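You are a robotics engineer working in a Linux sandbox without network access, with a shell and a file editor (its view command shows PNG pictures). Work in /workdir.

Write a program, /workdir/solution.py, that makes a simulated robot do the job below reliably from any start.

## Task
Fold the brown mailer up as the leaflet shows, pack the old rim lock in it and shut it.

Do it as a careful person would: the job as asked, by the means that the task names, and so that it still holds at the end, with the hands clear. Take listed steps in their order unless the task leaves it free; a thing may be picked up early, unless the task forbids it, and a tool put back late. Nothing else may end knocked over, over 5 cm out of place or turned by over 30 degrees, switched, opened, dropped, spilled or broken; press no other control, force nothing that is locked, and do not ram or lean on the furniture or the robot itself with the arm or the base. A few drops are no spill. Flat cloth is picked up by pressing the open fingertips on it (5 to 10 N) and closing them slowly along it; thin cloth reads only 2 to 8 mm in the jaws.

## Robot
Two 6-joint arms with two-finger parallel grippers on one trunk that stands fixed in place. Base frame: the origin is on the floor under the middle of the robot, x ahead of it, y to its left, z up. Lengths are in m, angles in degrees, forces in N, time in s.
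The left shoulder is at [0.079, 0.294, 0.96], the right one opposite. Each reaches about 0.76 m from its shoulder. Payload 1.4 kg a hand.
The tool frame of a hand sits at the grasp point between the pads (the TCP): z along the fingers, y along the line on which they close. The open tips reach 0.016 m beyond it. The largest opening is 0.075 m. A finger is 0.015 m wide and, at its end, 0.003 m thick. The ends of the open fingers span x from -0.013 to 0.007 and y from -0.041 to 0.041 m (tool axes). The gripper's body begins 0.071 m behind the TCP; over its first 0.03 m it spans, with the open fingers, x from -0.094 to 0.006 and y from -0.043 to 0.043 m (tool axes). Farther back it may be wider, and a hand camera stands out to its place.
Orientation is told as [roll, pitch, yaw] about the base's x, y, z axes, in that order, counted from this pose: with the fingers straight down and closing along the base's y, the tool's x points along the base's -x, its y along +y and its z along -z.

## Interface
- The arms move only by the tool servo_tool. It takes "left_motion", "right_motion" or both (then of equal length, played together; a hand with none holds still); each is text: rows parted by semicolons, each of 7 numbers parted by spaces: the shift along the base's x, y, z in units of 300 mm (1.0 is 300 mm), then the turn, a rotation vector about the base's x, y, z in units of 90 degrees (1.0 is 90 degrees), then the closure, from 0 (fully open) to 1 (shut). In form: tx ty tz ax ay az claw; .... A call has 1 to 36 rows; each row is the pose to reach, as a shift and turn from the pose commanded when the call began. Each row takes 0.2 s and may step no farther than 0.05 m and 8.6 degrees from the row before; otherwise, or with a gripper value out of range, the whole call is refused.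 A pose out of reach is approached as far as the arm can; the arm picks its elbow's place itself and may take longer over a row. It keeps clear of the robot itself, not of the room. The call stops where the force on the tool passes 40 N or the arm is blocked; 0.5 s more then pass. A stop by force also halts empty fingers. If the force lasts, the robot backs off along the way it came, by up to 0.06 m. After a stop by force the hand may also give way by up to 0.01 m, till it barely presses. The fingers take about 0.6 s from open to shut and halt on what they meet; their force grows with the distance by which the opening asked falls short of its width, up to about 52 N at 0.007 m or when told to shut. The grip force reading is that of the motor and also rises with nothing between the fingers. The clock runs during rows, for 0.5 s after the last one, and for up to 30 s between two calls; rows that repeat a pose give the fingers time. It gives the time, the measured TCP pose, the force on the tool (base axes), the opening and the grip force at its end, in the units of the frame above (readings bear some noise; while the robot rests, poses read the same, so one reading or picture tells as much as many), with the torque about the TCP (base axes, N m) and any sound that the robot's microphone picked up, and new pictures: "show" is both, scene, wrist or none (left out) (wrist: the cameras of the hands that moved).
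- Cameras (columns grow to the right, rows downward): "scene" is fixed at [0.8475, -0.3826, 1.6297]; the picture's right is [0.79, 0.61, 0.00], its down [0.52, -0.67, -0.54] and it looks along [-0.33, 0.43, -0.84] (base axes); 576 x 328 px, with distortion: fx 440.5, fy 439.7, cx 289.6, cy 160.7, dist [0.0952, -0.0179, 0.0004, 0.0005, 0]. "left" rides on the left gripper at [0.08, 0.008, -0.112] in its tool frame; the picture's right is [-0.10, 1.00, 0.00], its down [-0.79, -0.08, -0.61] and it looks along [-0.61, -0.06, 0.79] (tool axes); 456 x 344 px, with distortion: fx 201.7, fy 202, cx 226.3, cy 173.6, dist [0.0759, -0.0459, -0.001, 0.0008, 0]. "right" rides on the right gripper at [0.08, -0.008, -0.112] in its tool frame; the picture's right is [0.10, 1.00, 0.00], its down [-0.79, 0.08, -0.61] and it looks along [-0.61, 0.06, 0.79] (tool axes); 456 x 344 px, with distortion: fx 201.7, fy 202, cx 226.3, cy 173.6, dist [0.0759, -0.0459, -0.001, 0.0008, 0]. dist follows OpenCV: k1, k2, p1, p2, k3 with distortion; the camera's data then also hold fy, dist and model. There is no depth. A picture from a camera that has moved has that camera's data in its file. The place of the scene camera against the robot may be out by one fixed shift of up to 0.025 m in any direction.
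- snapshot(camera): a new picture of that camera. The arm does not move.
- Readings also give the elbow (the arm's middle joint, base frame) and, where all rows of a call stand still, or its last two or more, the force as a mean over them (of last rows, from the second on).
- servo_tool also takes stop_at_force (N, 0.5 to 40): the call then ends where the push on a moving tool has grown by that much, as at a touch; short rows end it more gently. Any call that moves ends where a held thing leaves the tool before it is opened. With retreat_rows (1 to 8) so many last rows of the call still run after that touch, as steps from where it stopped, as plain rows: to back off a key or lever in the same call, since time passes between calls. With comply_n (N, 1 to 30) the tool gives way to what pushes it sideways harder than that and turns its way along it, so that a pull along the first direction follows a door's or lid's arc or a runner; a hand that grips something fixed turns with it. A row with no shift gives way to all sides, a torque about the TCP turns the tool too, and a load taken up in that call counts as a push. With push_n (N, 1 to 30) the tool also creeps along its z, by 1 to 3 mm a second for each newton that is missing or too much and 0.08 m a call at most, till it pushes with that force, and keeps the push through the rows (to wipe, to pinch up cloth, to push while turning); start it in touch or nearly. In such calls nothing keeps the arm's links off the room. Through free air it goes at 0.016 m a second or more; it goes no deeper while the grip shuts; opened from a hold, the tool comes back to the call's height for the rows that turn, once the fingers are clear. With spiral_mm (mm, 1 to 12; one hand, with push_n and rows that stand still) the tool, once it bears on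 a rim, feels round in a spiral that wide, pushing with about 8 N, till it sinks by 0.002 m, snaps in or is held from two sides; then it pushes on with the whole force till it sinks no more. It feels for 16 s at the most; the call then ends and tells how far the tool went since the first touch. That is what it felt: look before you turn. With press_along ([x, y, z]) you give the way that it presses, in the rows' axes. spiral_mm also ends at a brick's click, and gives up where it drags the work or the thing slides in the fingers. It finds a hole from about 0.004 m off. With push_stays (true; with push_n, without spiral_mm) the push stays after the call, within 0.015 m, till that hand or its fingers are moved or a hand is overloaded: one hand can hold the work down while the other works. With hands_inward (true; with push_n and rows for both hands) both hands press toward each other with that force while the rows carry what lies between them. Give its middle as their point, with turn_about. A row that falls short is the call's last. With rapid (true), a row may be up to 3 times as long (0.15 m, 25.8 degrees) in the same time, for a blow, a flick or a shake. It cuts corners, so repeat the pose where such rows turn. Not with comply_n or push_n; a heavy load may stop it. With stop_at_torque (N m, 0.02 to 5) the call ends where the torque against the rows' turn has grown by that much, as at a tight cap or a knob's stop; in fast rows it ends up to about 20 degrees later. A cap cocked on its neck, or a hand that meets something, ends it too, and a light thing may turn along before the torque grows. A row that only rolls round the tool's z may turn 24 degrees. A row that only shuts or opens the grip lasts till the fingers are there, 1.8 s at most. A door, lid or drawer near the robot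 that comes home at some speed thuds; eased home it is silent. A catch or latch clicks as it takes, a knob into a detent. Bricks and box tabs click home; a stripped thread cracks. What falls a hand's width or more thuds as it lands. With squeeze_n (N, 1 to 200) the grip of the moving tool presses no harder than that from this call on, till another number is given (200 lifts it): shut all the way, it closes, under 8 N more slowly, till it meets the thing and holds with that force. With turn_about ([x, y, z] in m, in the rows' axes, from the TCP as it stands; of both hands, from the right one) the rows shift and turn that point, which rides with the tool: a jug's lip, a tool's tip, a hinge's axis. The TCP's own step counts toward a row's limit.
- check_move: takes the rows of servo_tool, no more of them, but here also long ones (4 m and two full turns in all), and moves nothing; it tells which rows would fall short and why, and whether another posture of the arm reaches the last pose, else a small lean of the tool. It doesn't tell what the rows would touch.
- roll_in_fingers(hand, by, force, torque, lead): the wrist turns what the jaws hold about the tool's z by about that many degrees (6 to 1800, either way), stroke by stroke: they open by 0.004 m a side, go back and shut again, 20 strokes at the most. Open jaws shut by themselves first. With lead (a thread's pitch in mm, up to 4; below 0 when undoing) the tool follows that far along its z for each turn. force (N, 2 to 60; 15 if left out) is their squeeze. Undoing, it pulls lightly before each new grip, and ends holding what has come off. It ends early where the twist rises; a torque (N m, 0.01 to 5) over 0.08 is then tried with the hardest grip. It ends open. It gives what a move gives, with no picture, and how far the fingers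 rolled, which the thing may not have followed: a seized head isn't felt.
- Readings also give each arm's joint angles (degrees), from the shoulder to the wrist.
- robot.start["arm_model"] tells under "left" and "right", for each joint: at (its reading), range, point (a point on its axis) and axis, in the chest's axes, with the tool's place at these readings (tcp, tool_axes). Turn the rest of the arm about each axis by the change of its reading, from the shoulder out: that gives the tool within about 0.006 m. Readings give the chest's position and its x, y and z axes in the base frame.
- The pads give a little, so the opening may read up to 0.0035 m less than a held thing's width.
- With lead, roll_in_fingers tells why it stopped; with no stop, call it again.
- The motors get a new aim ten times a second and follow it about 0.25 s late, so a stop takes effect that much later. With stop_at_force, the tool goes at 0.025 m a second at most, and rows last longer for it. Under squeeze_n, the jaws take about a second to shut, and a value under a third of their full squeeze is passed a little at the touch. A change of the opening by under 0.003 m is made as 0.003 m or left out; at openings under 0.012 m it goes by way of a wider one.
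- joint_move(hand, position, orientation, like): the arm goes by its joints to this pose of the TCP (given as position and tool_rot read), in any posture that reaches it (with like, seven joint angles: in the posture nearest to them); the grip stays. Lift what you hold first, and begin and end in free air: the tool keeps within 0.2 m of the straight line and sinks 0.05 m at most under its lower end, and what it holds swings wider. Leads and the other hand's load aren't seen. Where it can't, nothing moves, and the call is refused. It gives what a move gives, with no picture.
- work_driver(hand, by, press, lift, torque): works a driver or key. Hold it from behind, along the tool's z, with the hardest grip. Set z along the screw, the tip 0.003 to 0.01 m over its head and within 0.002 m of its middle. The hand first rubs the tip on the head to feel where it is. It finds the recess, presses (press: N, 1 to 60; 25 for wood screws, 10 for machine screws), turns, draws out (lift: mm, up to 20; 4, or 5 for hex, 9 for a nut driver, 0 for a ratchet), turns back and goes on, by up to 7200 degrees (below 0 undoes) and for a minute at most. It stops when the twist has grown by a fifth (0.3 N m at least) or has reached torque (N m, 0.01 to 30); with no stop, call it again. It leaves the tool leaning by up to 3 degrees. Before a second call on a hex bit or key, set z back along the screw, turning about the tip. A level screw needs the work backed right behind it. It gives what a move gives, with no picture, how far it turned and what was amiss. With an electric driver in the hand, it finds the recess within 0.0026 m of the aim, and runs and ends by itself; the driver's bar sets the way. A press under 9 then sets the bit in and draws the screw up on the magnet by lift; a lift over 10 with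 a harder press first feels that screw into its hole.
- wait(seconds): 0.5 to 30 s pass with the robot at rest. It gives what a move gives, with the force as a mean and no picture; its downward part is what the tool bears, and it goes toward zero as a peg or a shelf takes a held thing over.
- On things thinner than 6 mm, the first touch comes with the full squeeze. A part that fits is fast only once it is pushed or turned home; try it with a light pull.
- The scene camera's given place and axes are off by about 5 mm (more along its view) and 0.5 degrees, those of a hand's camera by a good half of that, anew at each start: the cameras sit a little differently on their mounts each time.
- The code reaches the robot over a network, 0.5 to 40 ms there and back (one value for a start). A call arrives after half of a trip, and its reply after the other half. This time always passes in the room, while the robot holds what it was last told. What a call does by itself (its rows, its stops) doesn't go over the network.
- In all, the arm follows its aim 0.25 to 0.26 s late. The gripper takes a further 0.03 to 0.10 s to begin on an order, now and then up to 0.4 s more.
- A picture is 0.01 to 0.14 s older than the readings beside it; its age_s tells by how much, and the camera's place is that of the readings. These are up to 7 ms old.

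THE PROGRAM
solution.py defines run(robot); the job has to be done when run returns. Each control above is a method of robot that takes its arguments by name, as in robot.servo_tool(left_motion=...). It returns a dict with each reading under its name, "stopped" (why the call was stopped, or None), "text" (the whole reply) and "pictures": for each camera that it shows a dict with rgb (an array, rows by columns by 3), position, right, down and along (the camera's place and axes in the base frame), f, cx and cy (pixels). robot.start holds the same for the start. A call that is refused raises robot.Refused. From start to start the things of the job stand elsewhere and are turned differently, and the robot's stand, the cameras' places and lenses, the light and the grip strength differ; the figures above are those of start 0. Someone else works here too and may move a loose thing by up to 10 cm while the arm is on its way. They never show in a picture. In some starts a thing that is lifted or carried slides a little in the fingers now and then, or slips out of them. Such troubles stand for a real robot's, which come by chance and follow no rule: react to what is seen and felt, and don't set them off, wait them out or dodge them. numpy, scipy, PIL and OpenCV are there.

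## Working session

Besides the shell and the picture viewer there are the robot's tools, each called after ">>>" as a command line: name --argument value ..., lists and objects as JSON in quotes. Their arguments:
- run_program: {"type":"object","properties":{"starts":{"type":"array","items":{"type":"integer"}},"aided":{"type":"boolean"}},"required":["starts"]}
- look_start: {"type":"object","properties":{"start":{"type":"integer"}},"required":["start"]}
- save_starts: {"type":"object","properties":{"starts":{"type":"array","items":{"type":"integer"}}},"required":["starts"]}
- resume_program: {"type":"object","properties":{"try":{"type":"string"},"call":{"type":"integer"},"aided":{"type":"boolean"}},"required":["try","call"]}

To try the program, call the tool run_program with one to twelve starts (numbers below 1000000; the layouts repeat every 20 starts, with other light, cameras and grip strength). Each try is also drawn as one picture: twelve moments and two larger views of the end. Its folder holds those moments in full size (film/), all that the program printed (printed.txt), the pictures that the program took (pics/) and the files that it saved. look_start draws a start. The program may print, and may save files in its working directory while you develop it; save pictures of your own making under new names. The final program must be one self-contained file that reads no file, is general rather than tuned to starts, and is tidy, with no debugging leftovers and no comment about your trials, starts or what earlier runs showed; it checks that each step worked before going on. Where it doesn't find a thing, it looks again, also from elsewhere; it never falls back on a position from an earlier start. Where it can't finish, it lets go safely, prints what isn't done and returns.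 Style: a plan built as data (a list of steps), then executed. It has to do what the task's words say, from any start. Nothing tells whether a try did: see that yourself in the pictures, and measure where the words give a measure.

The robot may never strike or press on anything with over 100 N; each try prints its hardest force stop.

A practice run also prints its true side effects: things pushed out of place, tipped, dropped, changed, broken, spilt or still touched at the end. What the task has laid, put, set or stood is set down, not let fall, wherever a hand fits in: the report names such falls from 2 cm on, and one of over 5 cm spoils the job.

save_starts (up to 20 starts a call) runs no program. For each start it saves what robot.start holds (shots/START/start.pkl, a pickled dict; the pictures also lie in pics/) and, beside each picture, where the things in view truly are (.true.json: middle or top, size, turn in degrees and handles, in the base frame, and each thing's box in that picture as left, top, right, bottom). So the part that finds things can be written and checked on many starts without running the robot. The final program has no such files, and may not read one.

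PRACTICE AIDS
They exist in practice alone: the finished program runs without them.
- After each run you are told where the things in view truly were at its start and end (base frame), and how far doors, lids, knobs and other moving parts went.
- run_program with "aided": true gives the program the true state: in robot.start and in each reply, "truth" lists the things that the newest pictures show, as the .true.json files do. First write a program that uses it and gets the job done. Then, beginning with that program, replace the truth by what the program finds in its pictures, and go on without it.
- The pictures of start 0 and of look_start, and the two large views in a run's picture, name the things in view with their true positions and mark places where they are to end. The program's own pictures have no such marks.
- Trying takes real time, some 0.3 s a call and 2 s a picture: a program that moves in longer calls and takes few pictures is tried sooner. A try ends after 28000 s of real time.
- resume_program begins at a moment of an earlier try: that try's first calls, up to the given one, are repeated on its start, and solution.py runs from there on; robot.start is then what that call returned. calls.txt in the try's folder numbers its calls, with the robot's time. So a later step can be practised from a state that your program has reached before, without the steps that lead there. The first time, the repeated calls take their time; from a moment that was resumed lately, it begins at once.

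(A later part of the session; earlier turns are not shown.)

```bash
cd /workdir && ls && wc -l src/*.py dev/*.py *.py && cat src/core.py src/rig.py
```

```text
avg.npy
cal3.pkl
dev
feas.py
film.py
geo.py
k.py
layouts.pkl
lib.py
mk.sh
mock.py
old
pics
poses.pkl
runs
shots
show.py
solution.py
src
start0
t1.py
t10.py
t2.py
t3.py
t4.py
t5.py
t6.py
t7.py
t8.py
t9.py
u1.py
util.py
v
   104 src/card.py
   248 src/core.py
   225 src/eye.py
   192 src/moves.py
   148 src/plan.py
   119 src/rig.py
    10 dev/base.py
    65 dev/card.py
   248 dev/core.py
   157 dev/dbg.py
    19 dev/e1.py
    23 dev/e10.py
    26 dev/e11.py
    22 dev/e12.py
    31 dev/e13.py
    25 dev/e14.py
    11 dev/e15.py
    13 dev/e16.py
    12 dev/e17.py
    12 dev/e18.py
    15 dev/e19.py
    25 dev/e2.py
    11 dev/e20.py
    12 dev/e21.py
     6 dev/e22.py
     5 dev/e23.py
    23 dev/e24.py
     8 dev/e25.py
     8 dev/e26.py
    18 dev/e3.py
    20 dev/e4.py
    21 dev/e5.py
    19 dev/e6.py
    37 dev/e7.py
    27 dev/e8.py
    22 dev/e9.py
    23 dev/kin.py
    57 dev/lib0.py
   154 dev/lib1.py
   192 dev/moves.py
   148 dev/plan.py
   119 dev/rig.py
     8 feas.py
     7 film.py
    28 geo.py
    33 k.py
    16 lib.py
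    25 mock.py
    11 show.py
   937 solution.py
    30 t1.py
     9 t10.py
    16 t2.py
    70 t3.py
    43 t4.py
    18 t5.py
    16 t6.py
    36 t7.py
     9 t8.py
    10 t9.py
    15 u1.py
    33 util.py
  4050 total
import itertools
import math
import pickle
import re

import cv2
import numpy as np
from scipy.spatial import cKDTree
from scipy.spatial.transform import Rotation

SIDE = {'left': 1, 'right': -1}
OTHER = {'left': 'right', 'right': 'left'}
TABLE = 0.740
OPEN = 75.0
DOWN = np.diag([-1.0, 1.0, -1.0])


def cs(degrees):
    return np.cos(np.radians(degrees)), np.sin(np.radians(degrees))


def spin(axis, degrees):
    """Rotation matrices about the x (0), y (1) or z (2) axis."""
    c, s = cs(np.asarray(degrees, float))
    m = np.zeros(c.shape + (3, 3))
    i, j = (axis + 1) % 3, (axis + 2) % 3
    m[..., axis, axis] = 1
    m[..., i, i] = m[..., j, j] = c
    m[..., j, i], m[..., i, j] = s, -s
    return m


def turn(vector):
    return Rotation.from_rotvec(np.radians(vector)).as_matrix()


def turn_of(matrix):
    return Rotation.from_matrix(matrix).as_rotvec(degrees=True)


def apply(matrix, vector):
    return (matrix @ np.asarray(vector, float)[..., None])[..., 0]


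def unit(vector):
    vector = np.asarray(vector, float)
    return vector / max(np.linalg.norm(vector), 1e-9)


def wrap(degrees):
    return (degrees + 180) % 360 - 180


def hand(camera, lean=0.0, toward=0.0):
    """Tool axes: the camera faces azimuth `camera`, then the fingers lean to point `toward`."""
    c, s = cs(toward)
    return turn(np.array([s, -c, 0]) * lean) @ spin(2, camera - 180) @ DOWN


def blade(toward, lean, flip, sway=0.0):
    """Tool axes with the flat of the fingers facing azimuth `toward` and leaning to point that way.

    The camera is to the left (flip 1) or right (-1); `sway` leans the hand toward its camera's side."""
    c, s = cs(toward)
    return turn(np.array([s, -c, 0]) * lean) @ hand(toward + 90 * flip, sway, toward - 90 * flip)


# ---------------------------------------------------------------- the arms

UPPER, FORE, WRIST, BEND = 0.2639, 0.2523, 0.074, 13.77
WRIST_AT = np.array([-0.0442, 0, -0.1662])
TIP = np.array([0.0005, 0, 0.0155])
LIMITS = np.array([[-148, 173], [-88, 118], [2, 142], [-88, 88], [2, 178], [-118, 118]], float)
STIFFNESS = np.array([80, 80, 80, 10, 10, 10.0])
STICTION = np.array([0.25, 0.7, 0.43, 0.4, 0.4, 0.35])
BALLS = np.array([[0, 0, 0, .012], [-.022, 0, -.065, .04], [-.065, 0, -.08, .035], [-.05, 0, -.112, .04],
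                  [-.044, 0, -.174, .035], [.085, 0, -.123, .02], [0, .04, -.075, .01], [0, -.04, -.075, .01]])
HULL = np.array([[0, 0, .005, .008], [-.01, 0, -.025, .022], [-.022, 0, -.065, .04], [-.065, 0, -.08, .035],
                 [-.05, 0, -.112, .045], [-.044, 0, -.166, .088], [.085, 0, -.123, .028], [.04, 0, -.12, .025],
                 [0, .045, -.085, .018], [0, -.045, -.085, .018]])
SOLID = HULL - [0, 0, 0, 0.04] * (HULL[:, 3:] > 0.08)


def forward(arm, q):
    """TCP, tool axes, and a point on and the direction of each joint's axis."""
    s = SIDE[arm]
    q = np.moveaxis(np.asarray(q, float), -1, 0)
    swing = spin(2, -s * q[0])
    base = np.broadcast_to([0.06, 0.3 * s, 0.96], swing.shape[:-1])
    shoulder = base + 0.02 * swing[..., 0]
    elbow = shoulder + UPPER * (swing @ spin(1, q[1]))[..., 2]
    knuckle = elbow + FORE * (swing @ spin(1, q[1] + q[2] - BEND))[..., 2]
    pitched = swing @ spin(1, q[1] + q[2] + q[3])
    wrist = knuckle + WRIST * pitched[..., 2]
    axes = pitched @ spin(0, -s * (q[4] - 90)) @ spin(2, -s * q[5])
    across = swing[..., 1]
    return (wrist - axes @ WRIST_AT, axes, np.stack([base, shoulder, elbow, knuckle, wrist, wrist], -2),
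            np.stack([-s * swing[..., 2], across, across, across, -s * pitched[..., 0], -s * axes[..., 2]], -2))


def inverse(arm, tcp, axes):
    """Joint angles, and by how much the arm is short of being stretched out."""
    s = SIDE[arm]
    w = tcp + axes @ WRIST_AT - [0.06, 0.3 * s, 0.96]
    swing = np.degrees(np.arctan2(w[..., 1], w[..., 0]))
    m = spin(2, -swing) @ axes
    pitch = np.degrees(np.arctan2(m[..., 0, 2], m[..., 2, 2])) % 360
    m = spin(1, -pitch) @ m
    yaw = np.degrees(np.arctan2(-m[..., 1, 2], m[..., 2, 2]))
    m = spin(0, -yaw) @ m
    roll = np.degrees(np.arctan2(m[..., 1, 0], m[..., 0, 0]))
    c, n = cs(pitch)
    r, z = np.hypot(w[..., 0], w[..., 1]) - 0.02 - WRIST * n, w[..., 2] - WRIST * c
    far = np.hypot(r, z)
    e = np.arccos(np.clip((far ** 2 - UPPER ** 2 - FORE ** 2) / (2 * UPPER * FORE), -1, 1))
    q1 = np.degrees(np.arctan2(r, z) - np.arctan2(FORE * np.sin(e), UPPER + FORE * np.cos(e)))
    q2 = np.degrees(e) + BEND
    return np.stack([-s * swing, q1, q2, pitch - q1 - q2, 90 - s * yaw, -s * roll], -1), UPPER + FORE - far


def deflection(arm, q, point, force):
    """How far the soft joints must be commanded past q to push with `force` at `point`."""
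    _, _, origins, axes = forward(arm, q)
    return np.degrees(apply(np.cross(axes, point[..., None, :] - origins), force) / STIFFNESS)


def give(arm, way):
    """How many mm the fingertips give for each newton, as a matrix."""
    _, _, origins, axes = forward(arm, inverse(arm, way.tcp, way.axes)[0])
    levers = np.cross(axes, way.point - origins)
    return 1000 * levers.T @ (levers / STIFFNESS[:, None])


def balls(shape, tcp, axes):
    return tcp[..., None, :] + shape[:, :3] @ np.swapaxes(axes, -1, -2)


def margin(arm, tcp, axes, point=None, force=None):
    """Room in mm before a pose meets the arm's reach, a joint's end or the robot's mounting plate."""
    q, slack = inverse(arm, tcp, axes)
    if force is not None and np.any(force):
        q = q + deflection(arm, q, point, force)
        tcp, axes = forward(arm, q)[:2]
    at = balls(BALLS, tcp, axes)
    dx, dz = at[..., 0] - 0.153, np.maximum(at[..., 2] - 0.855, 0.805 - at[..., 2])
    plate = np.hypot(np.maximum(dx, 0), np.maximum(dz, 0)) + np.minimum(np.maximum(dx, dz), 0) - BALLS[:, 3] - 0.018
    ends = np.minimum(q - LIMITS[:, 0], LIMITS[:, 1] - q).min(-1)
    return np.minimum(np.minimum(2000 * (slack - 0.003), 1000 * plate.min(-1)), 3 * (ends - 2))


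def apart(one, two):
    """Room in mm between two hands, each given as (tcp, axes)."""
    a, b = balls(HULL, *one), balls(HULL, *two)
    gaps = np.linalg.norm(a[..., :, None, :] - b[..., None, :, :], axis=-1) - HULL[:, 3, None] - HULL[:, 3]
    return 1000 * gaps.min((-1, -2))


class Way:
    """A waypoint in mm: where the fingertips are, the tool's axes, the push, and the opening.

    `finger` is -1 or 1 to place one fingertip at the point, 0 to place the middle between them."""

    def __init__(self, at, axes, push=(0, 0, 0), gap=0.0, finger=0.0, stay=0.0):
        self.at, self.axes, self.push = np.array(at, float), axes, np.array(push, float)
        self.gap, self.finger, self.stay = gap, finger, stay

    def but(self, **changes):
        return Way(**{**self.__dict__, **changes})

    def by(self, *shift):
        return self.but(at=self.at + shift)

    def slack(self):
        return self.but(push=(0, 0, 0), stay=0)

    def on(self, pose):
        """From the frame of a thing at pose (x, y, yaw) to the frame of the table."""
        m = spin(2, pose[2])
        return self.but(at=m @ self.at + [1000 * pose[0], 1000 * pose[1], 0], axes=m @ self.axes, push=m @ self.push)

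    def mirror(self, x=1, y=1):
        m = np.diag([x, y, 1.0])
        return self.but(at=m @ self.at, axes=m @ self.axes @ np.diag([1.0, x * y, 1]), push=m @ self.push,
                        finger=self.finger * x * y)

    def about(self, centre, vector):
        m = turn(vector)
        return self.but(at=m @ (self.at - centre) + centre, axes=m @ self.axes)

    def toward(self, other, t):
        def mix(name):
            return getattr(self, name) * (1 - t) + getattr(other, name) * t
        axes = turn(turn_of(other.axes @ self.axes.T) * t) @ self.axes
        return Way(mix('at'), axes, mix('push'), mix('gap'), mix('finger'))

    @property
    def point(self):
        return self.at / 1000 + [0, 0, TABLE]

    @property
    def tcp(self):
        return self.point - self.axes @ (TIP + [0, self.finger * self.gap / 2000, 0])


class Block:
    """An upright box on the table that the hands and the mailer keep away from."""

    def __init__(self, pose, length, width, height):
        self.pose, self.half = np.array(pose, float), np.array([length / 2, width / 2, height])

    def distance(self, points):
        local = (points - [*self.pose[:2], TABLE]) @ spin(2, self.pose[2])
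        return np.linalg.norm(np.maximum(np.abs(local) - self.half, 0), axis=-1)


def placed(points, poses):
    """Points (n, 3) in metres, seen from each of the poses (x, y, yaw)."""
    poses = np.atleast_2d(poses)
    return np.asarray(points) @ np.swapaxes(spin(2, poses[:, 2]), -1, -2) + (poses * [1, 1, 0])[:, None]


def room(arm, ways, poses, blocks=()):
    """The least margin along the ways, for each pose (x, y, yaw) of the frame they are given in."""
    poses = np.atleast_2d(poses)
    tcp, point = (placed([getattr(way, name) for way in ways], poses) for name in ('tcp', 'point'))
    axes = spin(2, poses[:, 2])[:, None] @ np.array([way.axes for way in ways])
    least = margin(arm, tcp, axes, point, placed([way.push for way in ways], poses * [0, 0, 1]))
    for block in blocks:
        least = np.minimum(least, 1000 * (block.distance(balls(SOLID, tcp, axes)) - SOLID[:, 3]).min(-1))
    return least.min(-1)


def stack(ways):
    return np.array([way.tcp for way in ways]), np.array([way.axes for way in ways])


def limbs(arm, tcp, axes):
    """Balls along the arm, from the hand to the shoulder."""
    joints = forward(arm, inverse(arm, tcp, axes)[0])[2]
    along = [joints[..., k, :] * (1 - t) + joints[..., k - 1, :] * t for k in (3, 2) for t in (0, 0.25, 0.5, 0.75)]
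    return np.concatenate([balls(HULL, tcp, axes), np.stack(along, -2)], -2)


def arms_apart(left, right):
    """Room in mm between the whole arms, each given as (tcp, axes) in the base frame."""
    radii = np.append(HULL[:, 3], [0.055] * 8)
    gaps = np.linalg.norm(limbs('left', *left)[..., None, :] - limbs('right', *right)[..., None, :, :], axis=-1)
    return 1000 * (gaps - radii[:, None] - radii).min((-1, -2))


class Trouble(Exception):
    pass


class Arms:
    """Moves the hands along waypoints, making up for the joints' offsets, friction and softness."""

    def __init__(self, robot):
        self.robot, self.last = robot, robot.start
        self.offset = {arm: np.zeros(6) for arm in SIDE}
        self.heading = {arm: np.zeros(6) for arm in SIDE}
        self.command = {arm: self.reading(arm) for arm in SIDE}
        self.aim = {arm: self.where(arm, Way((0, 0, 0), DOWN, gap=OPEN)) for arm in SIDE}

    def reading(self, arm):
        axes = Rotation.from_euler('xyz', self.last[arm + '_tool_rot'], degrees=True).as_matrix() @ DOWN
        return np.array(self.last[arm + '_position'], float), axes

    def pose(self, arm):
        return forward(arm, inverse(arm, *self.reading(arm))[0] + self.offset[arm])[:2]

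    def where(self, arm, like=None):
        like = like or self.aim[arm]
        tcp, axes = self.pose(arm)
        point = tcp + axes @ (TIP + [0, like.finger * like.gap / 2000, 0])
        return like.but(at=(point - [0, 0, TABLE]) * 1000, axes=axes, push=(0, 0, 0))

    def width(self, arm):
        return 1000 * self.last[arm + '_width']

    def force(self, arm):
        q = inverse(arm, *self.reading(arm))[0]
        lag = inverse(arm, *self.command[arm])[0] - q - STICTION * self.heading[arm]
        _, _, origins, axes = forward(arm, q + self.offset[arm])
        arms = np.cross(axes, self.where(arm).point - origins) / (np.radians(STICTION) * STIFFNESS)[:, None]
        return np.linalg.lstsq(arms, lag / STICTION, rcond=None)[0]

    def go(self, paths, step=30.0, swing=7.0, dwell=0, **options):
        """Both hands run through their waypoints together, at most `step` mm and `swing` degrees a row."""
        paths = {arm: [self.aim[arm]] + ([ways] if isinstance(ways, Way) else list(ways))
                 for arm, ways in paths.items()}
        rows = {arm: [] for arm in paths}
        for k in range(max(map(len, paths.values())) - 1):
            legs = {arm: (ways[min(k, len(ways) - 1)], ways[min(k + 1, len(ways) - 1)]) for arm, ways in paths.items()}
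            count = max(math.ceil(max(1000 * np.linalg.norm(b.tcp - a.tcp) / step,
                                      np.linalg.norm(turn_of(b.axes @ a.axes.T)) / swing, 0.2)
                                  + np.linalg.norm(b.push - a.push) / 4 - 0.1) for a, b in legs.values())
            pause = round(5 * max(ways[k + 1].stay for ways in paths.values() if k + 1 < len(ways)))
            for arm, (a, b) in legs.items():
                rows[arm] += [a.toward(b, (i + 1) / count) for i in range(count)] + [a.toward(b, 1)] * pause
        self.check(rows)
        orders = self.split({arm: self.orders(arm, ways + ways[-1:] * dwell) for arm, ways in rows.items()})
        while any(orders.values()):
            done = self.send({arm: some[:36] for arm, some in orders.items()}, options)
            orders = self.split({arm: some[done:] for arm, some in orders.items()})
        self.aim.update({arm: ways[-1] for arm, ways in rows.items()})

    def track(self, arm, ways, most=6.0, within=2.5, **options):
        """Brings the fingertips to each waypoint in turn, pushing up to `most` newtons harder to get there."""
        extra = np.zeros(3)
        for way in ways:
            for _ in range(4):
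                self.go({arm: way.but(push=way.push + extra)}, **options)
                miss = way.at - self.where(arm).at
                self.note_track(arm, extra)
                if np.linalg.norm(miss) < within:
                    break
                extra = extra + 0.8 * np.linalg.solve(give(arm, way) + np.eye(3), miss)
                extra *= min(1, most / np.linalg.norm(extra))
            if np.linalg.norm(miss) > 8:
                return False
        return True

    def swing(self, arm, start, end):
        """Waypoints on the straight line to `end`, with the wrist turning as its joints allow."""
        a, b = (inverse(arm, way.tcp, way.axes)[0] for way in (start, end))
        return [start.toward(end, t).but(axes=forward(arm, a + (b - a) * t)[1]) for t in (0.25, 0.5, 0.75)] + [end]

    def check(self, rows):
        pass

    def orders(self, arm, ways):
        before = inverse(arm, self.aim[arm].tcp, self.aim[arm].axes)[0]
        orders = []
        for way in ways:
            q = inverse(arm, way.tcp, way.axes)[0]
            self.heading[arm] = np.clip(self.heading[arm] + (q - before) / 0.2, -1, 1)
            before = q
            q = q - self.offset[arm] + STICTION * self.heading[arm] + deflection(arm, q, way.point, way.push)
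            orders.append((*forward(arm, q)[:2], float(np.clip(1 - way.gap / OPEN, 0, 1))))
        return orders

    def split(self, orders):
        """Halves the rows that step farther than a row may."""
        done = {arm: [(*self.command[arm], None)] for arm in orders}
        for row in zip(*orders.values()):
            legs = [(done[arm][-1], order) for arm, order in zip(orders, row)]
            count = 1 + int(max(max(np.linalg.norm(b[0] - a[0]) / 0.049, np.linalg.norm(turn_of(b[1] @ a[1].T)) / 8.4)
                                for a, b in legs))
            for arm, (a, b) in zip(orders, legs):
                done[arm] += [(a[0] + (b[0] - a[0]) * t, turn(turn_of(b[1] @ a[1].T) * t) @ a[1], b[2])
                              for t in np.arange(1, count + 1) / count]
        return {arm: some[1:] for arm, some in done.items()}

    def send(self, orders, options):
        motions = {}
        for arm, some in orders.items():
            tcp, axes = self.command[arm]
            motions[arm + '_motion'] = ';'.join(
                ' '.join('%.6f' % x for x in (*(p - tcp) / 0.3, *turn_of(m @ axes.T) / 90, claw)) for p, m, claw in some)
        self.last = self.robot.servo_tool(**motions, **options)
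        stop = self.last['stopped']
        self.command.update({arm: self.reading(arm) if stop else some[-1][:2] for arm, some in orders.items()})
        short = [key + ' ' + str(text) for key, text in self.last.items() if 'out of reach' in key]
        if short or stop and 'left the tool' not in stop:
            raise Trouble(stop or short[0])
        return max(int(re.search(r'row (\d+)', stop)[1]) - 1, 1) if stop else 36
```

```bash
cd /workdir && cat src/card.py src/eye.py lib.py u1.py
```

```text
# ---------------------------------------------------------------- the things, in mm: u along the mailer, v toward its lid

CARD = 2.9
FRONT, BACK, END = -49.5, 49.5, 88.2
HALVES = {'left': -1, 'right': 1}


def both(*half):
    return list(half) + [(-u, v) for u, v in half[::-1]]


def blank():
    """Each panel's parent, a point on its crease, the crease's direction, and its outline when flat."""
    panels = {
        'base': (None, (0, BACK), (-1, 0), both((END, FRONT), (END, BACK))),
        'front': ('base', (0, FRONT), (-1, 0), both((85, FRONT), (85, -97), (10, -97), (7, -90), (2, -87))),
        'back': ('base', (0, BACK), (1, 0), both((85, BACK), (85, 97.6))),
        'lid': ('back', (0, 97.6), (1, 0), both((77, 97.6), (77, 193.1))),
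        'tuck': ('lid', (0, 193.1), (1, 0), both((73, 193.1), (73, 216), (70, 226), (63, 233), (53, 236))),
    }
    ear = [(85, 52.5), (127, 52.5), (131, 56), (131, 80), (106, 95), (85, 96.5)]
    for half, s in HALVES.items():
        for name, parent, u, corners in (
                ('front ear', 'front', 85, [(u, -v) for u, v in ear]),
                ('back ear', 'back', 85, ear),
                ('outer', 'base', END, [(END, -50.5), (136.4, -50.5), (136.4, 50.5), (END, 50.5)]),
                ('top', half + ' outer', 136.4, [(136.4, -47), (143, -47), (143, 47), (136.4, 47)]),
                ('inner', half + ' top', 143, [(143, -46.5), (190, -44.5), (190, -9), (193, -8), (193, 8), (190, 9),
                                               (190, 44.5), (143, 46.5)]),
                ('wing', 'lid', 77, [(77, 100), (86, 101.5), (96, 110), (106, 124), (116, 142), (116, 173), (77, 187)])):
            panels[f'{half} {name}'] = (parent, (s * u, 0), (0, -s), [(s * a, b) for a, b in corners])
    return panels


LOCK_SIZE, LEAFLET_SIZE = (0.105, 0.056, 0.02), (0.42, 0.193, 0.265)
LOCK = {'bottom': (None, (0, 0), (1, 0), both((52, -28), (52, 28))),
        'side': ('bottom', (0, 28), (1, 0), both((52, 28), (52, 46))),
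        'top': ('side', (0, 46), (1, 0), both((52, 46), (52, 102)))}
LEAFLET = {'face': (None, (0, -96), (1, 0), both((210, -96), (210, 186)))}


def rim(corners, step):
    """For points along an outline: the point, and 1 mm from it along the outline, outward and off the panel."""
    corners = np.column_stack([corners, np.zeros(len(corners))])
    sense, points = np.sign(cv2.contourArea(corners[:, :2].astype(np.float32), oriented=True)), []
    for a, b in zip(corners, np.roll(corners, -1, 0)):
        count, along = round(math.dist(a, b) / step), unit(b - a)
        points += [a + (b - a) * (k + 0.5) / count + [(0, 0, 0), along, sense * np.cross(along, (0, 0, 1)), (0, 0, 1)]
                   for k in range(count)]
    return np.array(points)


def spread(corners, step):
    """Points over a panel and along its outline, about `step` apart."""
    corners = np.array(corners, np.float32)
    ranges = [np.arange(low + step / 2, high, step) for low, high in zip(corners.min(0), corners.max(0))]
    points = [p for p in itertools.product(*ranges) if cv2.pointPolygonTest(corners, p, False) > 0]
    for a, b in zip(corners, np.roll(corners, -1, 0)):
        points += list(np.linspace(a, b, 1 + int(math.dist(a, b) / step), endpoint=False))
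    return np.column_stack([points, np.zeros(len(points))])


class Thing:
    """Flat panels joined by creases. Its state is x and y in mm, the yaw, and the angle of each crease."""

    def __init__(self, panels, **angles):
        self.panels, self.slot = panels, {name: k + 3 for k, name in enumerate(panels)}
        self.state = np.array([0, 0, 0] + [angles.get(name, 0) for name in panels], float)
        self.rims, self.dots, self.faces = ([make(panel[3], step) for panel in panels.values()]
                                            for make, step in ((rim, 8), (spread, 30), (spread, 999)))

    def __getitem__(self, name):
        return self.state[self.slot[name]]

    def __setitem__(self, name, angle):
        self.state[self.slot[name]] = angle

    @property
    def pose(self):
        return self.state[:3] / (1000, 1000, 1)

    @pose.setter
    def pose(self, pose):
        self.state[:3] = np.multiply(pose, (1000, 1000, 1))

    def parts(self, points, state):
        """Points given panel by panel on the flat, as they lie in the base frame in this state."""
        turns = turn([np.multiply((*panel[2], 0), angle) for panel, angle in zip(self.panels.values(), state[3:])])
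        frames, parts = {None: (spin(2, state[2]), np.array([*state[:2], 1000 * TABLE + CARD / 2]))}, []
        for (name, (parent, point, _, _)), own, some in zip(self.panels.items(), turns, points):
            (m, shift), point = frames[parent], np.array([*point, 0.0])
            m, shift = frames[name] = m @ own, shift + m @ (point - own @ point)
            parts.append((some @ m.T + shift) / 1000)
        return parts

    def cloud(self):
        return np.concatenate(self.parts(self.dots, self.state))

    def pairs(self, inset, every=1):
        """Points just inside and just outside of each edge, in the thing's own frame."""
        points = np.concatenate(self.parts(self.rims, np.r_[0, 0, 0, self.state[3:]]))[::every]
        return points[:, :1] + (points[:, 2:3] - points[:, :1]) * [[-inset], [inset]]


# ---------------------------------------------------------------- seeing

CAMERAS = ('left', 'right', 'scene')
ERRORS = {'hand': [0.6, 0.6, 0.6, 2, 2.5, 3, 3, 3, 3, 0.35, 0.35, 0.35], 'scene': [1] * 6 + [15] * 3 + [0.6] * 3}
PLAY = {'hand': [0.08, 0.12, 0.12, 0.4, 0.35, 0.35] + [0.4] * 3 + [0.05] * 3, 'scene': [1] * 6 + [0.3] * 3 + [0.02] * 3}


def lattice(*ranges, count=4):
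    return np.array(list(itertools.product(*(np.linspace(low, high, count) for low, high in ranges)))) / 1000


def solids(arm, tcp, axes, gap):
    """Clouds of points whose hulls cover an arm: its links first, then its hand."""
    joints = forward(arm, inverse(arm, tcp, axes)[0])[2]
    links = [(joints[k:k + 2, None] + lattice(*[(-42, 42)] * 3, count=2)).reshape(-1, 3) for k in range(4)]
    parts = [lattice((-94, 8), (-62, 62), (-101, -69)), lattice((-85, 0), (-40, 40), (-215, -101))]
    parts += [np.vstack([lattice((-7, 8), (gap / 2 - 1, gap / 2 + 4), (17, 17)),
                         lattice((-94, 8), (gap / 2 - 1, gap / 2 + 27), (-71, -71))]) * (1, s, 1) for s in (1, -1)]
    return links + [tcp + part @ axes.T for part in [lattice((0, 110), (-22, 22), (-145, -97))] + parts]


def sample(layer, pixels, outside=np.nan):
    flat = np.nan_to_num(pixels, nan=-9).astype(np.float32).reshape(-1, 2)
    rows = np.vstack([flat, np.zeros((-len(flat) % 1000, 2), np.float32)]).reshape(-1, 1000, 2)
    return cv2.remap(layer, rows, None, cv2.INTER_LINEAR, borderValue=outside).ravel()[:len(flat)].reshape(pixels.shape[:-1])


def axes_of(picture):
    return Rotation.from_matrix(np.column_stack([picture['right'], picture['down'], picture['along']])).as_matrix()


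class View:
    """One picture, where its camera stood, and what its pixels look like."""

    def __init__(self, camera, picture, mount, errors):
        self.camera, self.picture, self.mount = camera, picture, mount
        self.kind, self.play = 'hand' if mount else 'scene', np.zeros(12)
        if mount:
            tool = axes_of(picture) @ mount[1].T
            self.joints = inverse(camera, picture['position'] - tool @ mount[0], tool)[0]
        self.stand = self.corrected(errors)
        rgb = cv2.GaussianBlur(picture['rgb'].astype(np.float32), (0, 0), 0.7)
        red, blue, self.light = rgb[..., 0], rgb[..., 2], rgb.max(-1)
        brown = (red - blue) / (red + blue + 30)
        cast = np.median(np.append(brown[(self.light > 70) & (brown < 0.17)], 0.06))
        self.warm = red * (1 - cast) - blue * (1 + cast)
        self.brown = np.clip((self.warm / (red + blue + 30) - 0.05) / 0.12, 0, 1)
        self.hidden = np.zeros(red.shape, np.uint8)

    def corrected(self, errors):
        """The camera's place and axes, given the errors of the arm's six joints and of the camera's mount."""
        errors, place, axes = errors + self.play, np.array(self.picture['position']), axes_of(self.picture)
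        if self.mount:
            tcp, tool = forward(self.camera, self.joints + errors[:6])[:2]
            place, axes = tcp + tool @ self.mount[0], tool @ self.mount[1]
        return place + axes @ errors[6:9] / 1000, axes @ turn(errors[9:])

    def project(self, points, stand=None):
        place, axes = stand or self.stand
        lens, local = self.picture, (points - place) @ axes
        flat = local[..., :2] / np.where(local[..., 2:] > 0.015, local[..., 2:], np.nan)
        (x, y), (k1, k2, p1, p2, k3) = np.moveaxis(flat, -1, 0), lens['dist']
        r = np.minimum(x * x + y * y, 2.2)
        scale = 1 + r * (k1 + r * (k2 + r * k3)) + 2 * (p1 * y + p2 * x)
        return np.stack([lens['f'] * (x * scale + p2 * r) + lens['cx'], lens['fy'] * (y * scale + p1 * r) + lens['cy']], -1)

    def hulls(self, clouds):
        mask = np.zeros_like(self.hidden)
        for pixels in map(self.project, clouds):
            pixels = np.clip(pixels[np.isfinite(pixels[:, 0])], -9999, 9999)
            if len(pixels) > 2:
                cv2.fillConvexPoly(mask, cv2.convexHull(pixels.round().astype(np.int32)), 1)
        return mask

    def outline(self, faces):
        mask = np.zeros_like(self.hidden)
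        for pixels in map(self.project, faces):
            if np.isfinite(pixels).all():
                cv2.fillPoly(mask, [(16 * np.clip(pixels, -9999, 9999)).round().astype(np.int32)], 1, shift=4)
        return mask

    def layer(self, look):
        """How much each pixel looks 'brown', 'grey', 'dark' or 'white', from 0 to 1; not a number where hidden."""
        usual = np.median(np.append(self.light[(self.brown < 0.3) & (self.hidden == 0) & (self.light > 60)], 110))
        shade = np.log(np.maximum(self.light, 1) / usual)
        layers = {'brown': self.brown, 'grey': 1 - self.brown, 'dark': -shade / 0.9,
                  'white': (shade + 0.3) / 0.8 * (1 - self.brown)}
        return np.where(self.hidden, np.nan, np.clip(layers[look], 0, 1)).astype(np.float32)

    def silhouette(self, rims, faces):
        """The edge points that should show against the background: their indices, pixels and outward normals."""
        at, along, out, off = np.moveaxis(self.project(rims), 1, 0)
        normal = (along - at)[:, ::-1] * (1, -1)
        normal /= np.linalg.norm(normal, axis=1, keepdims=True) + 1e-9
        normal *= np.sign(((out - at) * normal).sum(1, keepdims=True))
        at = at + normal * np.abs(((off - at) * normal).sum(1, keepdims=True)) * CARD / 2
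        probes = at[:, None] + normal[:, None] * [[-3], [2], [4]]
        covered, hidden = (sample(mask.astype(np.float32), probes, 1) for mask in (self.outline(faces), self.hidden))
        shown = np.flatnonzero((covered[:, 1:].max(1) < 0.3) & (covered[:, 0] > 0.5) & (hidden.max(1) < 0.1))
        return shown, at[shown], normal[shown]

    def shift(self, at, normal, most=36):
        """The shift in pixels that lays these edge points best onto the card's outline."""
        steps, layer = np.arange(-most, most + 1, 3), self.layer('brown')
        shifts = np.stack(np.meshgrid(steps, steps), -1).reshape(-1, 1, 2)
        contrast = sample(layer, at + shifts - 4 * normal) - sample(layer, at + shifts + 4 * normal)
        return shifts[np.argmax(np.nansum(contrast, 1) - 0.02 * np.abs(shifts).sum((1, 2)))]

    def edges(self, at, normal, reach):
        """How far along each normal the card ends, in pixels; not a number where it is not seen to."""
        steps = np.arange(-reach - 2.5, reach + 2.6, 0.5)
        line = at[:, None] + normal[:, None] * steps[:, None]
        warm, brown, steps = sample(self.warm, line), sample(self.layer('brown'), line), steps[5:-5]
        drop = np.nan_to_num(np.maximum(warm[:, 3:-7] - warm[:, 7:-3], 0) * (brown[:, :-10] - brown[:, 10:] > 0.55))
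        peak = steps[np.argmax(drop * (1 - 0.5 * (steps / reach) ** 2), 1)]
        weight = drop ** 3 * (np.abs(steps - peak[:, None]) < 1.6)
        return np.where(weight.any(1), weight @ steps / (weight.sum(1) + 1e-9), np.nan)


def contrast(layers, pairs, poses):
    """For each pose, by how much the inner points of the pairs stand out from the outer ones, on average."""
    total, count = np.zeros(len(poses)), np.zeros(len(poses))
    for (view, layer), first in itertools.product(layers, range(0, len(poses), 2000)):
        some = slice(first, first + 2000)
        values = sample(layer, view.project(placed(pairs.reshape(-1, 3), poses[some])))
        steps = values[:, ::2] - values[:, 1::2]
        total[some] += np.nansum(steps, 1)
        count[some] += np.isfinite(steps).sum(1)
    return total / (count + len(pairs) / 2)


def search(views, look, thing, centre, spans, step, allowed=None):
    """The pose within `spans` of `centre` where a thing's outline fits the pictures best, and how well."""
    layers, size = [(view, view.layer(look)) for view in views], np.abs(thing.pairs(0)[..., :2]).max()
    steps = np.array([step, step, np.degrees(1.3 * step / size)])
    while True:
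        lines = [np.linspace(-span, span, 2 * math.ceil(span / one) + 1) for span, one in zip(spans, steps)]
        poses = centre + np.stack(np.meshgrid(*lines), -1).reshape(-1, 3)
        poses = poses[allowed(poses)] if allowed and allowed(poses).any() else poses
        scores = contrast(layers, thing.pairs(max(900 * steps[0], 4), 3 if len(poses) > 3000 else 1), poses)
        centre, spans, steps = poses[scores.argmax()], 1.2 * steps, steps / 2.5
        if steps[0] < 0.0008:
            return centre, scores.max()


def table_edge(views, near):
    """The table's edge between the robot and a point on the table, as its inward normal and its offset."""
    layers, angle, gap = [(view, view.layer('grey')) for view in views], np.degrees(np.arctan2(near[1], near[0])), 0.13
    for turns, gaps, inset in ((80, 0.17, 0.012), (5, 0.016, 0.005), (1, 0.004, 0.003)):
        angles, gaps = (a.ravel() for a in np.meshgrid(angle + turns * np.linspace(-1, 1, 41), gap + gaps * np.linspace(-1, 1, 29)))
        pairs = np.array([[(s * inset, along, TABLE) for s in (1, -1)] for along in np.linspace(-0.3, 0.35, 60)])
        best = contrast(layers, pairs, np.column_stack([near[:2] - gaps[:, None] * np.transpose(cs(angles)), angles])).argmax()
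        angle, gap = angles[best], gaps[best]
    return np.array([*cs(angle), near[:2] @ cs(angle) - gap])


class Eyes:
    """Takes pictures and fits the mailer to them, along with the errors of the arms and of the cameras."""

    def __init__(self, arms):
        self.arms, self.errors, self.mounts = arms, np.zeros((3, 12)), {}
        self.sureness = np.diag(np.ravel([ERRORS['hand'], ERRORS['hand'], ERRORS['scene']]) ** -2.0)
        for arm in SIDE:
            (tcp, axes), picture = arms.reading(arm), arms.robot.start['pictures'][arm]
            self.mounts[arm] = axes.T @ (picture['position'] - tcp), axes.T @ axes_of(picture)

    def view(self, camera, picture=None):
        picture = picture or self.arms.robot.snapshot(camera=camera)['pictures'][camera]
        view = View(camera, picture, self.mounts.get(camera), self.errors[CAMERAS.index(camera)])
        clouds = [lattice((-60, 155), (-430, 430), (803, 857), count=6)]
        for arm in SIDE:
            if arm != camera:
                clouds += solids(arm, *self.arms.pose(arm), self.arms.width(arm))
            else:
                tool = view.stand[1] @ view.mount[1].T
                clouds += solids(arm, view.stand[0] - tool @ view.mount[0], tool, self.arms.width(arm))[5:]
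        view.hidden = cv2.dilate(view.hulls(clouds), np.ones((9, 9), np.uint8))
        return view

    def fit(self, views, thing, doubt, reaches=(12, 9, 6, 4, 3, 3), rough=(), learn=False):
        """Refines the thing's state, each part by about its `doubt`. Tells how much of the outline each view shows."""
        size, prior = len(thing.state), np.r_[thing.state, self.errors.ravel(), np.zeros(12 * len(views))]
        sureness = np.diag(np.r_[doubt, np.ones(36), np.ravel([PLAY[view.kind] for view in views])] ** -2.0)
        sureness[size:size + 36, size:size + 36] = self.sureness
        guess = prior + np.r_[np.zeros(size + 36), np.ravel([view.play for view in views])]
        for reach in reaches:
            rows = self.linearise(views, thing, guess, reach, rough if reach == reaches[0] else ())
            slopes, misses = (np.concatenate(parts) for parts in zip(*rows))
            slopes, misses, step = slopes[np.isfinite(misses)], misses[np.isfinite(misses)], np.zeros(len(guess))
            for scale in (reach, reach / 2, reach / 4, reach / 4):
                weighted = slopes.T / (1 + ((misses - slopes @ step) / scale) ** 2) / max(reach / 2.5, 1.5) ** 2
                total = weighted @ slopes + sureness
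                step = np.linalg.solve(total, weighted @ misses + sureness @ (prior - guess))
            guess = guess + step
        thing.state = guess[:size]
        if learn:
            self.errors = guess[size:size + 36].reshape(3, 12)
            self.sureness = np.linalg.inv(np.linalg.inv(total)[size:size + 36, size:size + 36])
            self.arms.offset.update(zip(SIDE, self.errors[:2, :6]))
        return np.array([((np.abs(misses - slopes @ step) < 1.5).sum(), len(misses)) for slopes, misses in rows])

    def linearise(self, views, thing, guess, reach, rough):
        """For each view: how its edge points move with each unknown, and how far they are from the card's edge."""
        size, rows = len(thing.state), []
        rims, faces = np.concatenate(thing.parts(thing.rims, guess[:size])), thing.parts(thing.faces, guess[:size])
        centres = [some[:, 0] for some in thing.rims]
        nudged = np.array([np.concatenate(thing.parts(centres, guess[:size] + nudge)) for nudge in 0.1 * np.eye(size)])
        for k, view in enumerate(views):
            shared, own = size + 12 * CAMERAS.index(view.camera), size + 36 + 12 * k
            errors, view.play = guess[shared:shared + 12], guess[own:own + 12]
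            view.stand = view.corrected(errors)
            shown, at, normal = view.silhouette(rims, faces)
            slopes, misses = np.zeros((len(shown), len(guess))), np.zeros(0)
            if len(shown):
                moved = [*view.project(nudged[:, shown])] + [view.project(rims[shown, 0], view.corrected(errors + nudge))
                                                            for nudge in 0.1 * np.eye(12)]
                moved = np.nan_to_num(((moved - view.project(rims[shown, 0])) * normal).sum(-1).T) / 0.1
                slopes[:, :size] = moved[:, :size]
                slopes[:, shared:shared + 12] = slopes[:, own:own + 12] = moved[:, size:]
                shift = view.shift(at, normal) if view in rough else np.zeros(2)
                misses = view.edges(at + shift, normal, reach) + (normal * shift).sum(1)
            rows.append((slopes, misses))
        return rows
import util,time
from util import truth,start,save,grid
for f in ('core','rig','card','eye','plan','moves'): exec(open('/workdir/src/%s.py'%f).read())
class R:
    def __init__(s,st): s.start=st
def draw(view,things=(),edge=None,cols=((0,255,0),(0,255,255),(255,0,255))):
    im=view.picture['rgb'].copy(); im[view.hidden>0]=im[view.hidden>0]*[.5,.5,.5]+[0,0,60]
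    for t,c in zip(things,cols):
        for f in t.parts(t.faces,t.state):
            p=view.project(f)
            if np.isfinite(p).all(): cv2.polylines(im,[(16*p.clip(-9999,9999)).astype(np.int32)],True,c,1,cv2.LINE_AA,4)
    if edge is not None:
        P=np.array([[*(edge[:2]*edge[2]+t*np.array([-edge[1],edge[0]])),TABLE] for t in np.arange(-.8,.8,.02)])
        for p in view.project(P):
            if np.isfinite(p).all() and abs(p).max()<999: cv2.circle(im,tuple(p.round().astype(int).tolist()),1,(255,0,0),-1)
    return im
from lib import *
import sys
ims=[]; OUT={}
for i in range(20):
    st=start(i); T=truth(i); arms=Arms(R(st)); eyes=Eyes(arms); V=[eyes.view(c,st['pictures'][c]) for c in CAMERAS]; t=time.time()
    m=Thing(blank()); m.pose,sc=search(V,'brown',m,(.42,.1,0),(.26,.42,175),.025); p0=m.pose; t1=time.time()
    q=eyes.fit(V,m,np.r_[30,30,8,np.full(17,.01)],rough=V,learn=True); t2=time.time()
    e=table_edge(V,m.pose); ins=lambda P:P[:,:2]@e[:2]-e[2]
    lf=Thing(LEAFLET,face=70); ya=np.degrees(np.arctan2(e[1],e[0]))-90; lf.pose,s2=search(V,'white',lf,(*(m.pose[:2]+.35*e[:2]),ya),(.35,.35,45),.025,lambda P:ins(P)>.2); t3=time.time()
    lk=Thing(LOCK,side=90,top=90); lk.pose,s3=search(V,'dark',lk,(.5,.05,0),(.33,.55,85),.012,lambda P:(ins(P)>.02)&(ins(P)<.55)); t4=time.time()
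    d=lambda th,n,w=360:'%4.0f %4.0f %3.0f'%(*(1000*(th[:2]-T[n]['centre'][:2])),(th[2]-T[n]['yaw']+w/2)%w-w/2) if n in T else '   -    -   -'
    print('%2d'%i,d(p0,'brown mailer'),'%.2f |'%sc,d(m.pose,'brown mailer'),q.ravel(),'| edge %.1f %.3f'%(ya,e[2]),'| leaf',d(lf.pose,'mailer leaflet'),'%.2f %.3f %.0f'%(s2,ins(lf.pose[None])[0],lf.pose[2]-ya),'| lock',d(lk.pose,'old rim lock',180),'%.2f'%s3,'t %.0f %.1f %.0f %.0f'%(t1-t,t2-t1,t3-t2,t4-t3))
    OUT[i]=(e,lf.pose); ims.append([draw(v,(m,lk,lf),e) for v in V])
pickle.dump(OUT,open('layouts.pkl','wb')); pickle.dump(ims,open('/tmp/ims.pkl','wb'))
save('v/a.png',grid([cv2.resize(a[2],None,fx=.8,fy=.8,interpolation=cv2.INTER_AREA) for a in ims],4))
```

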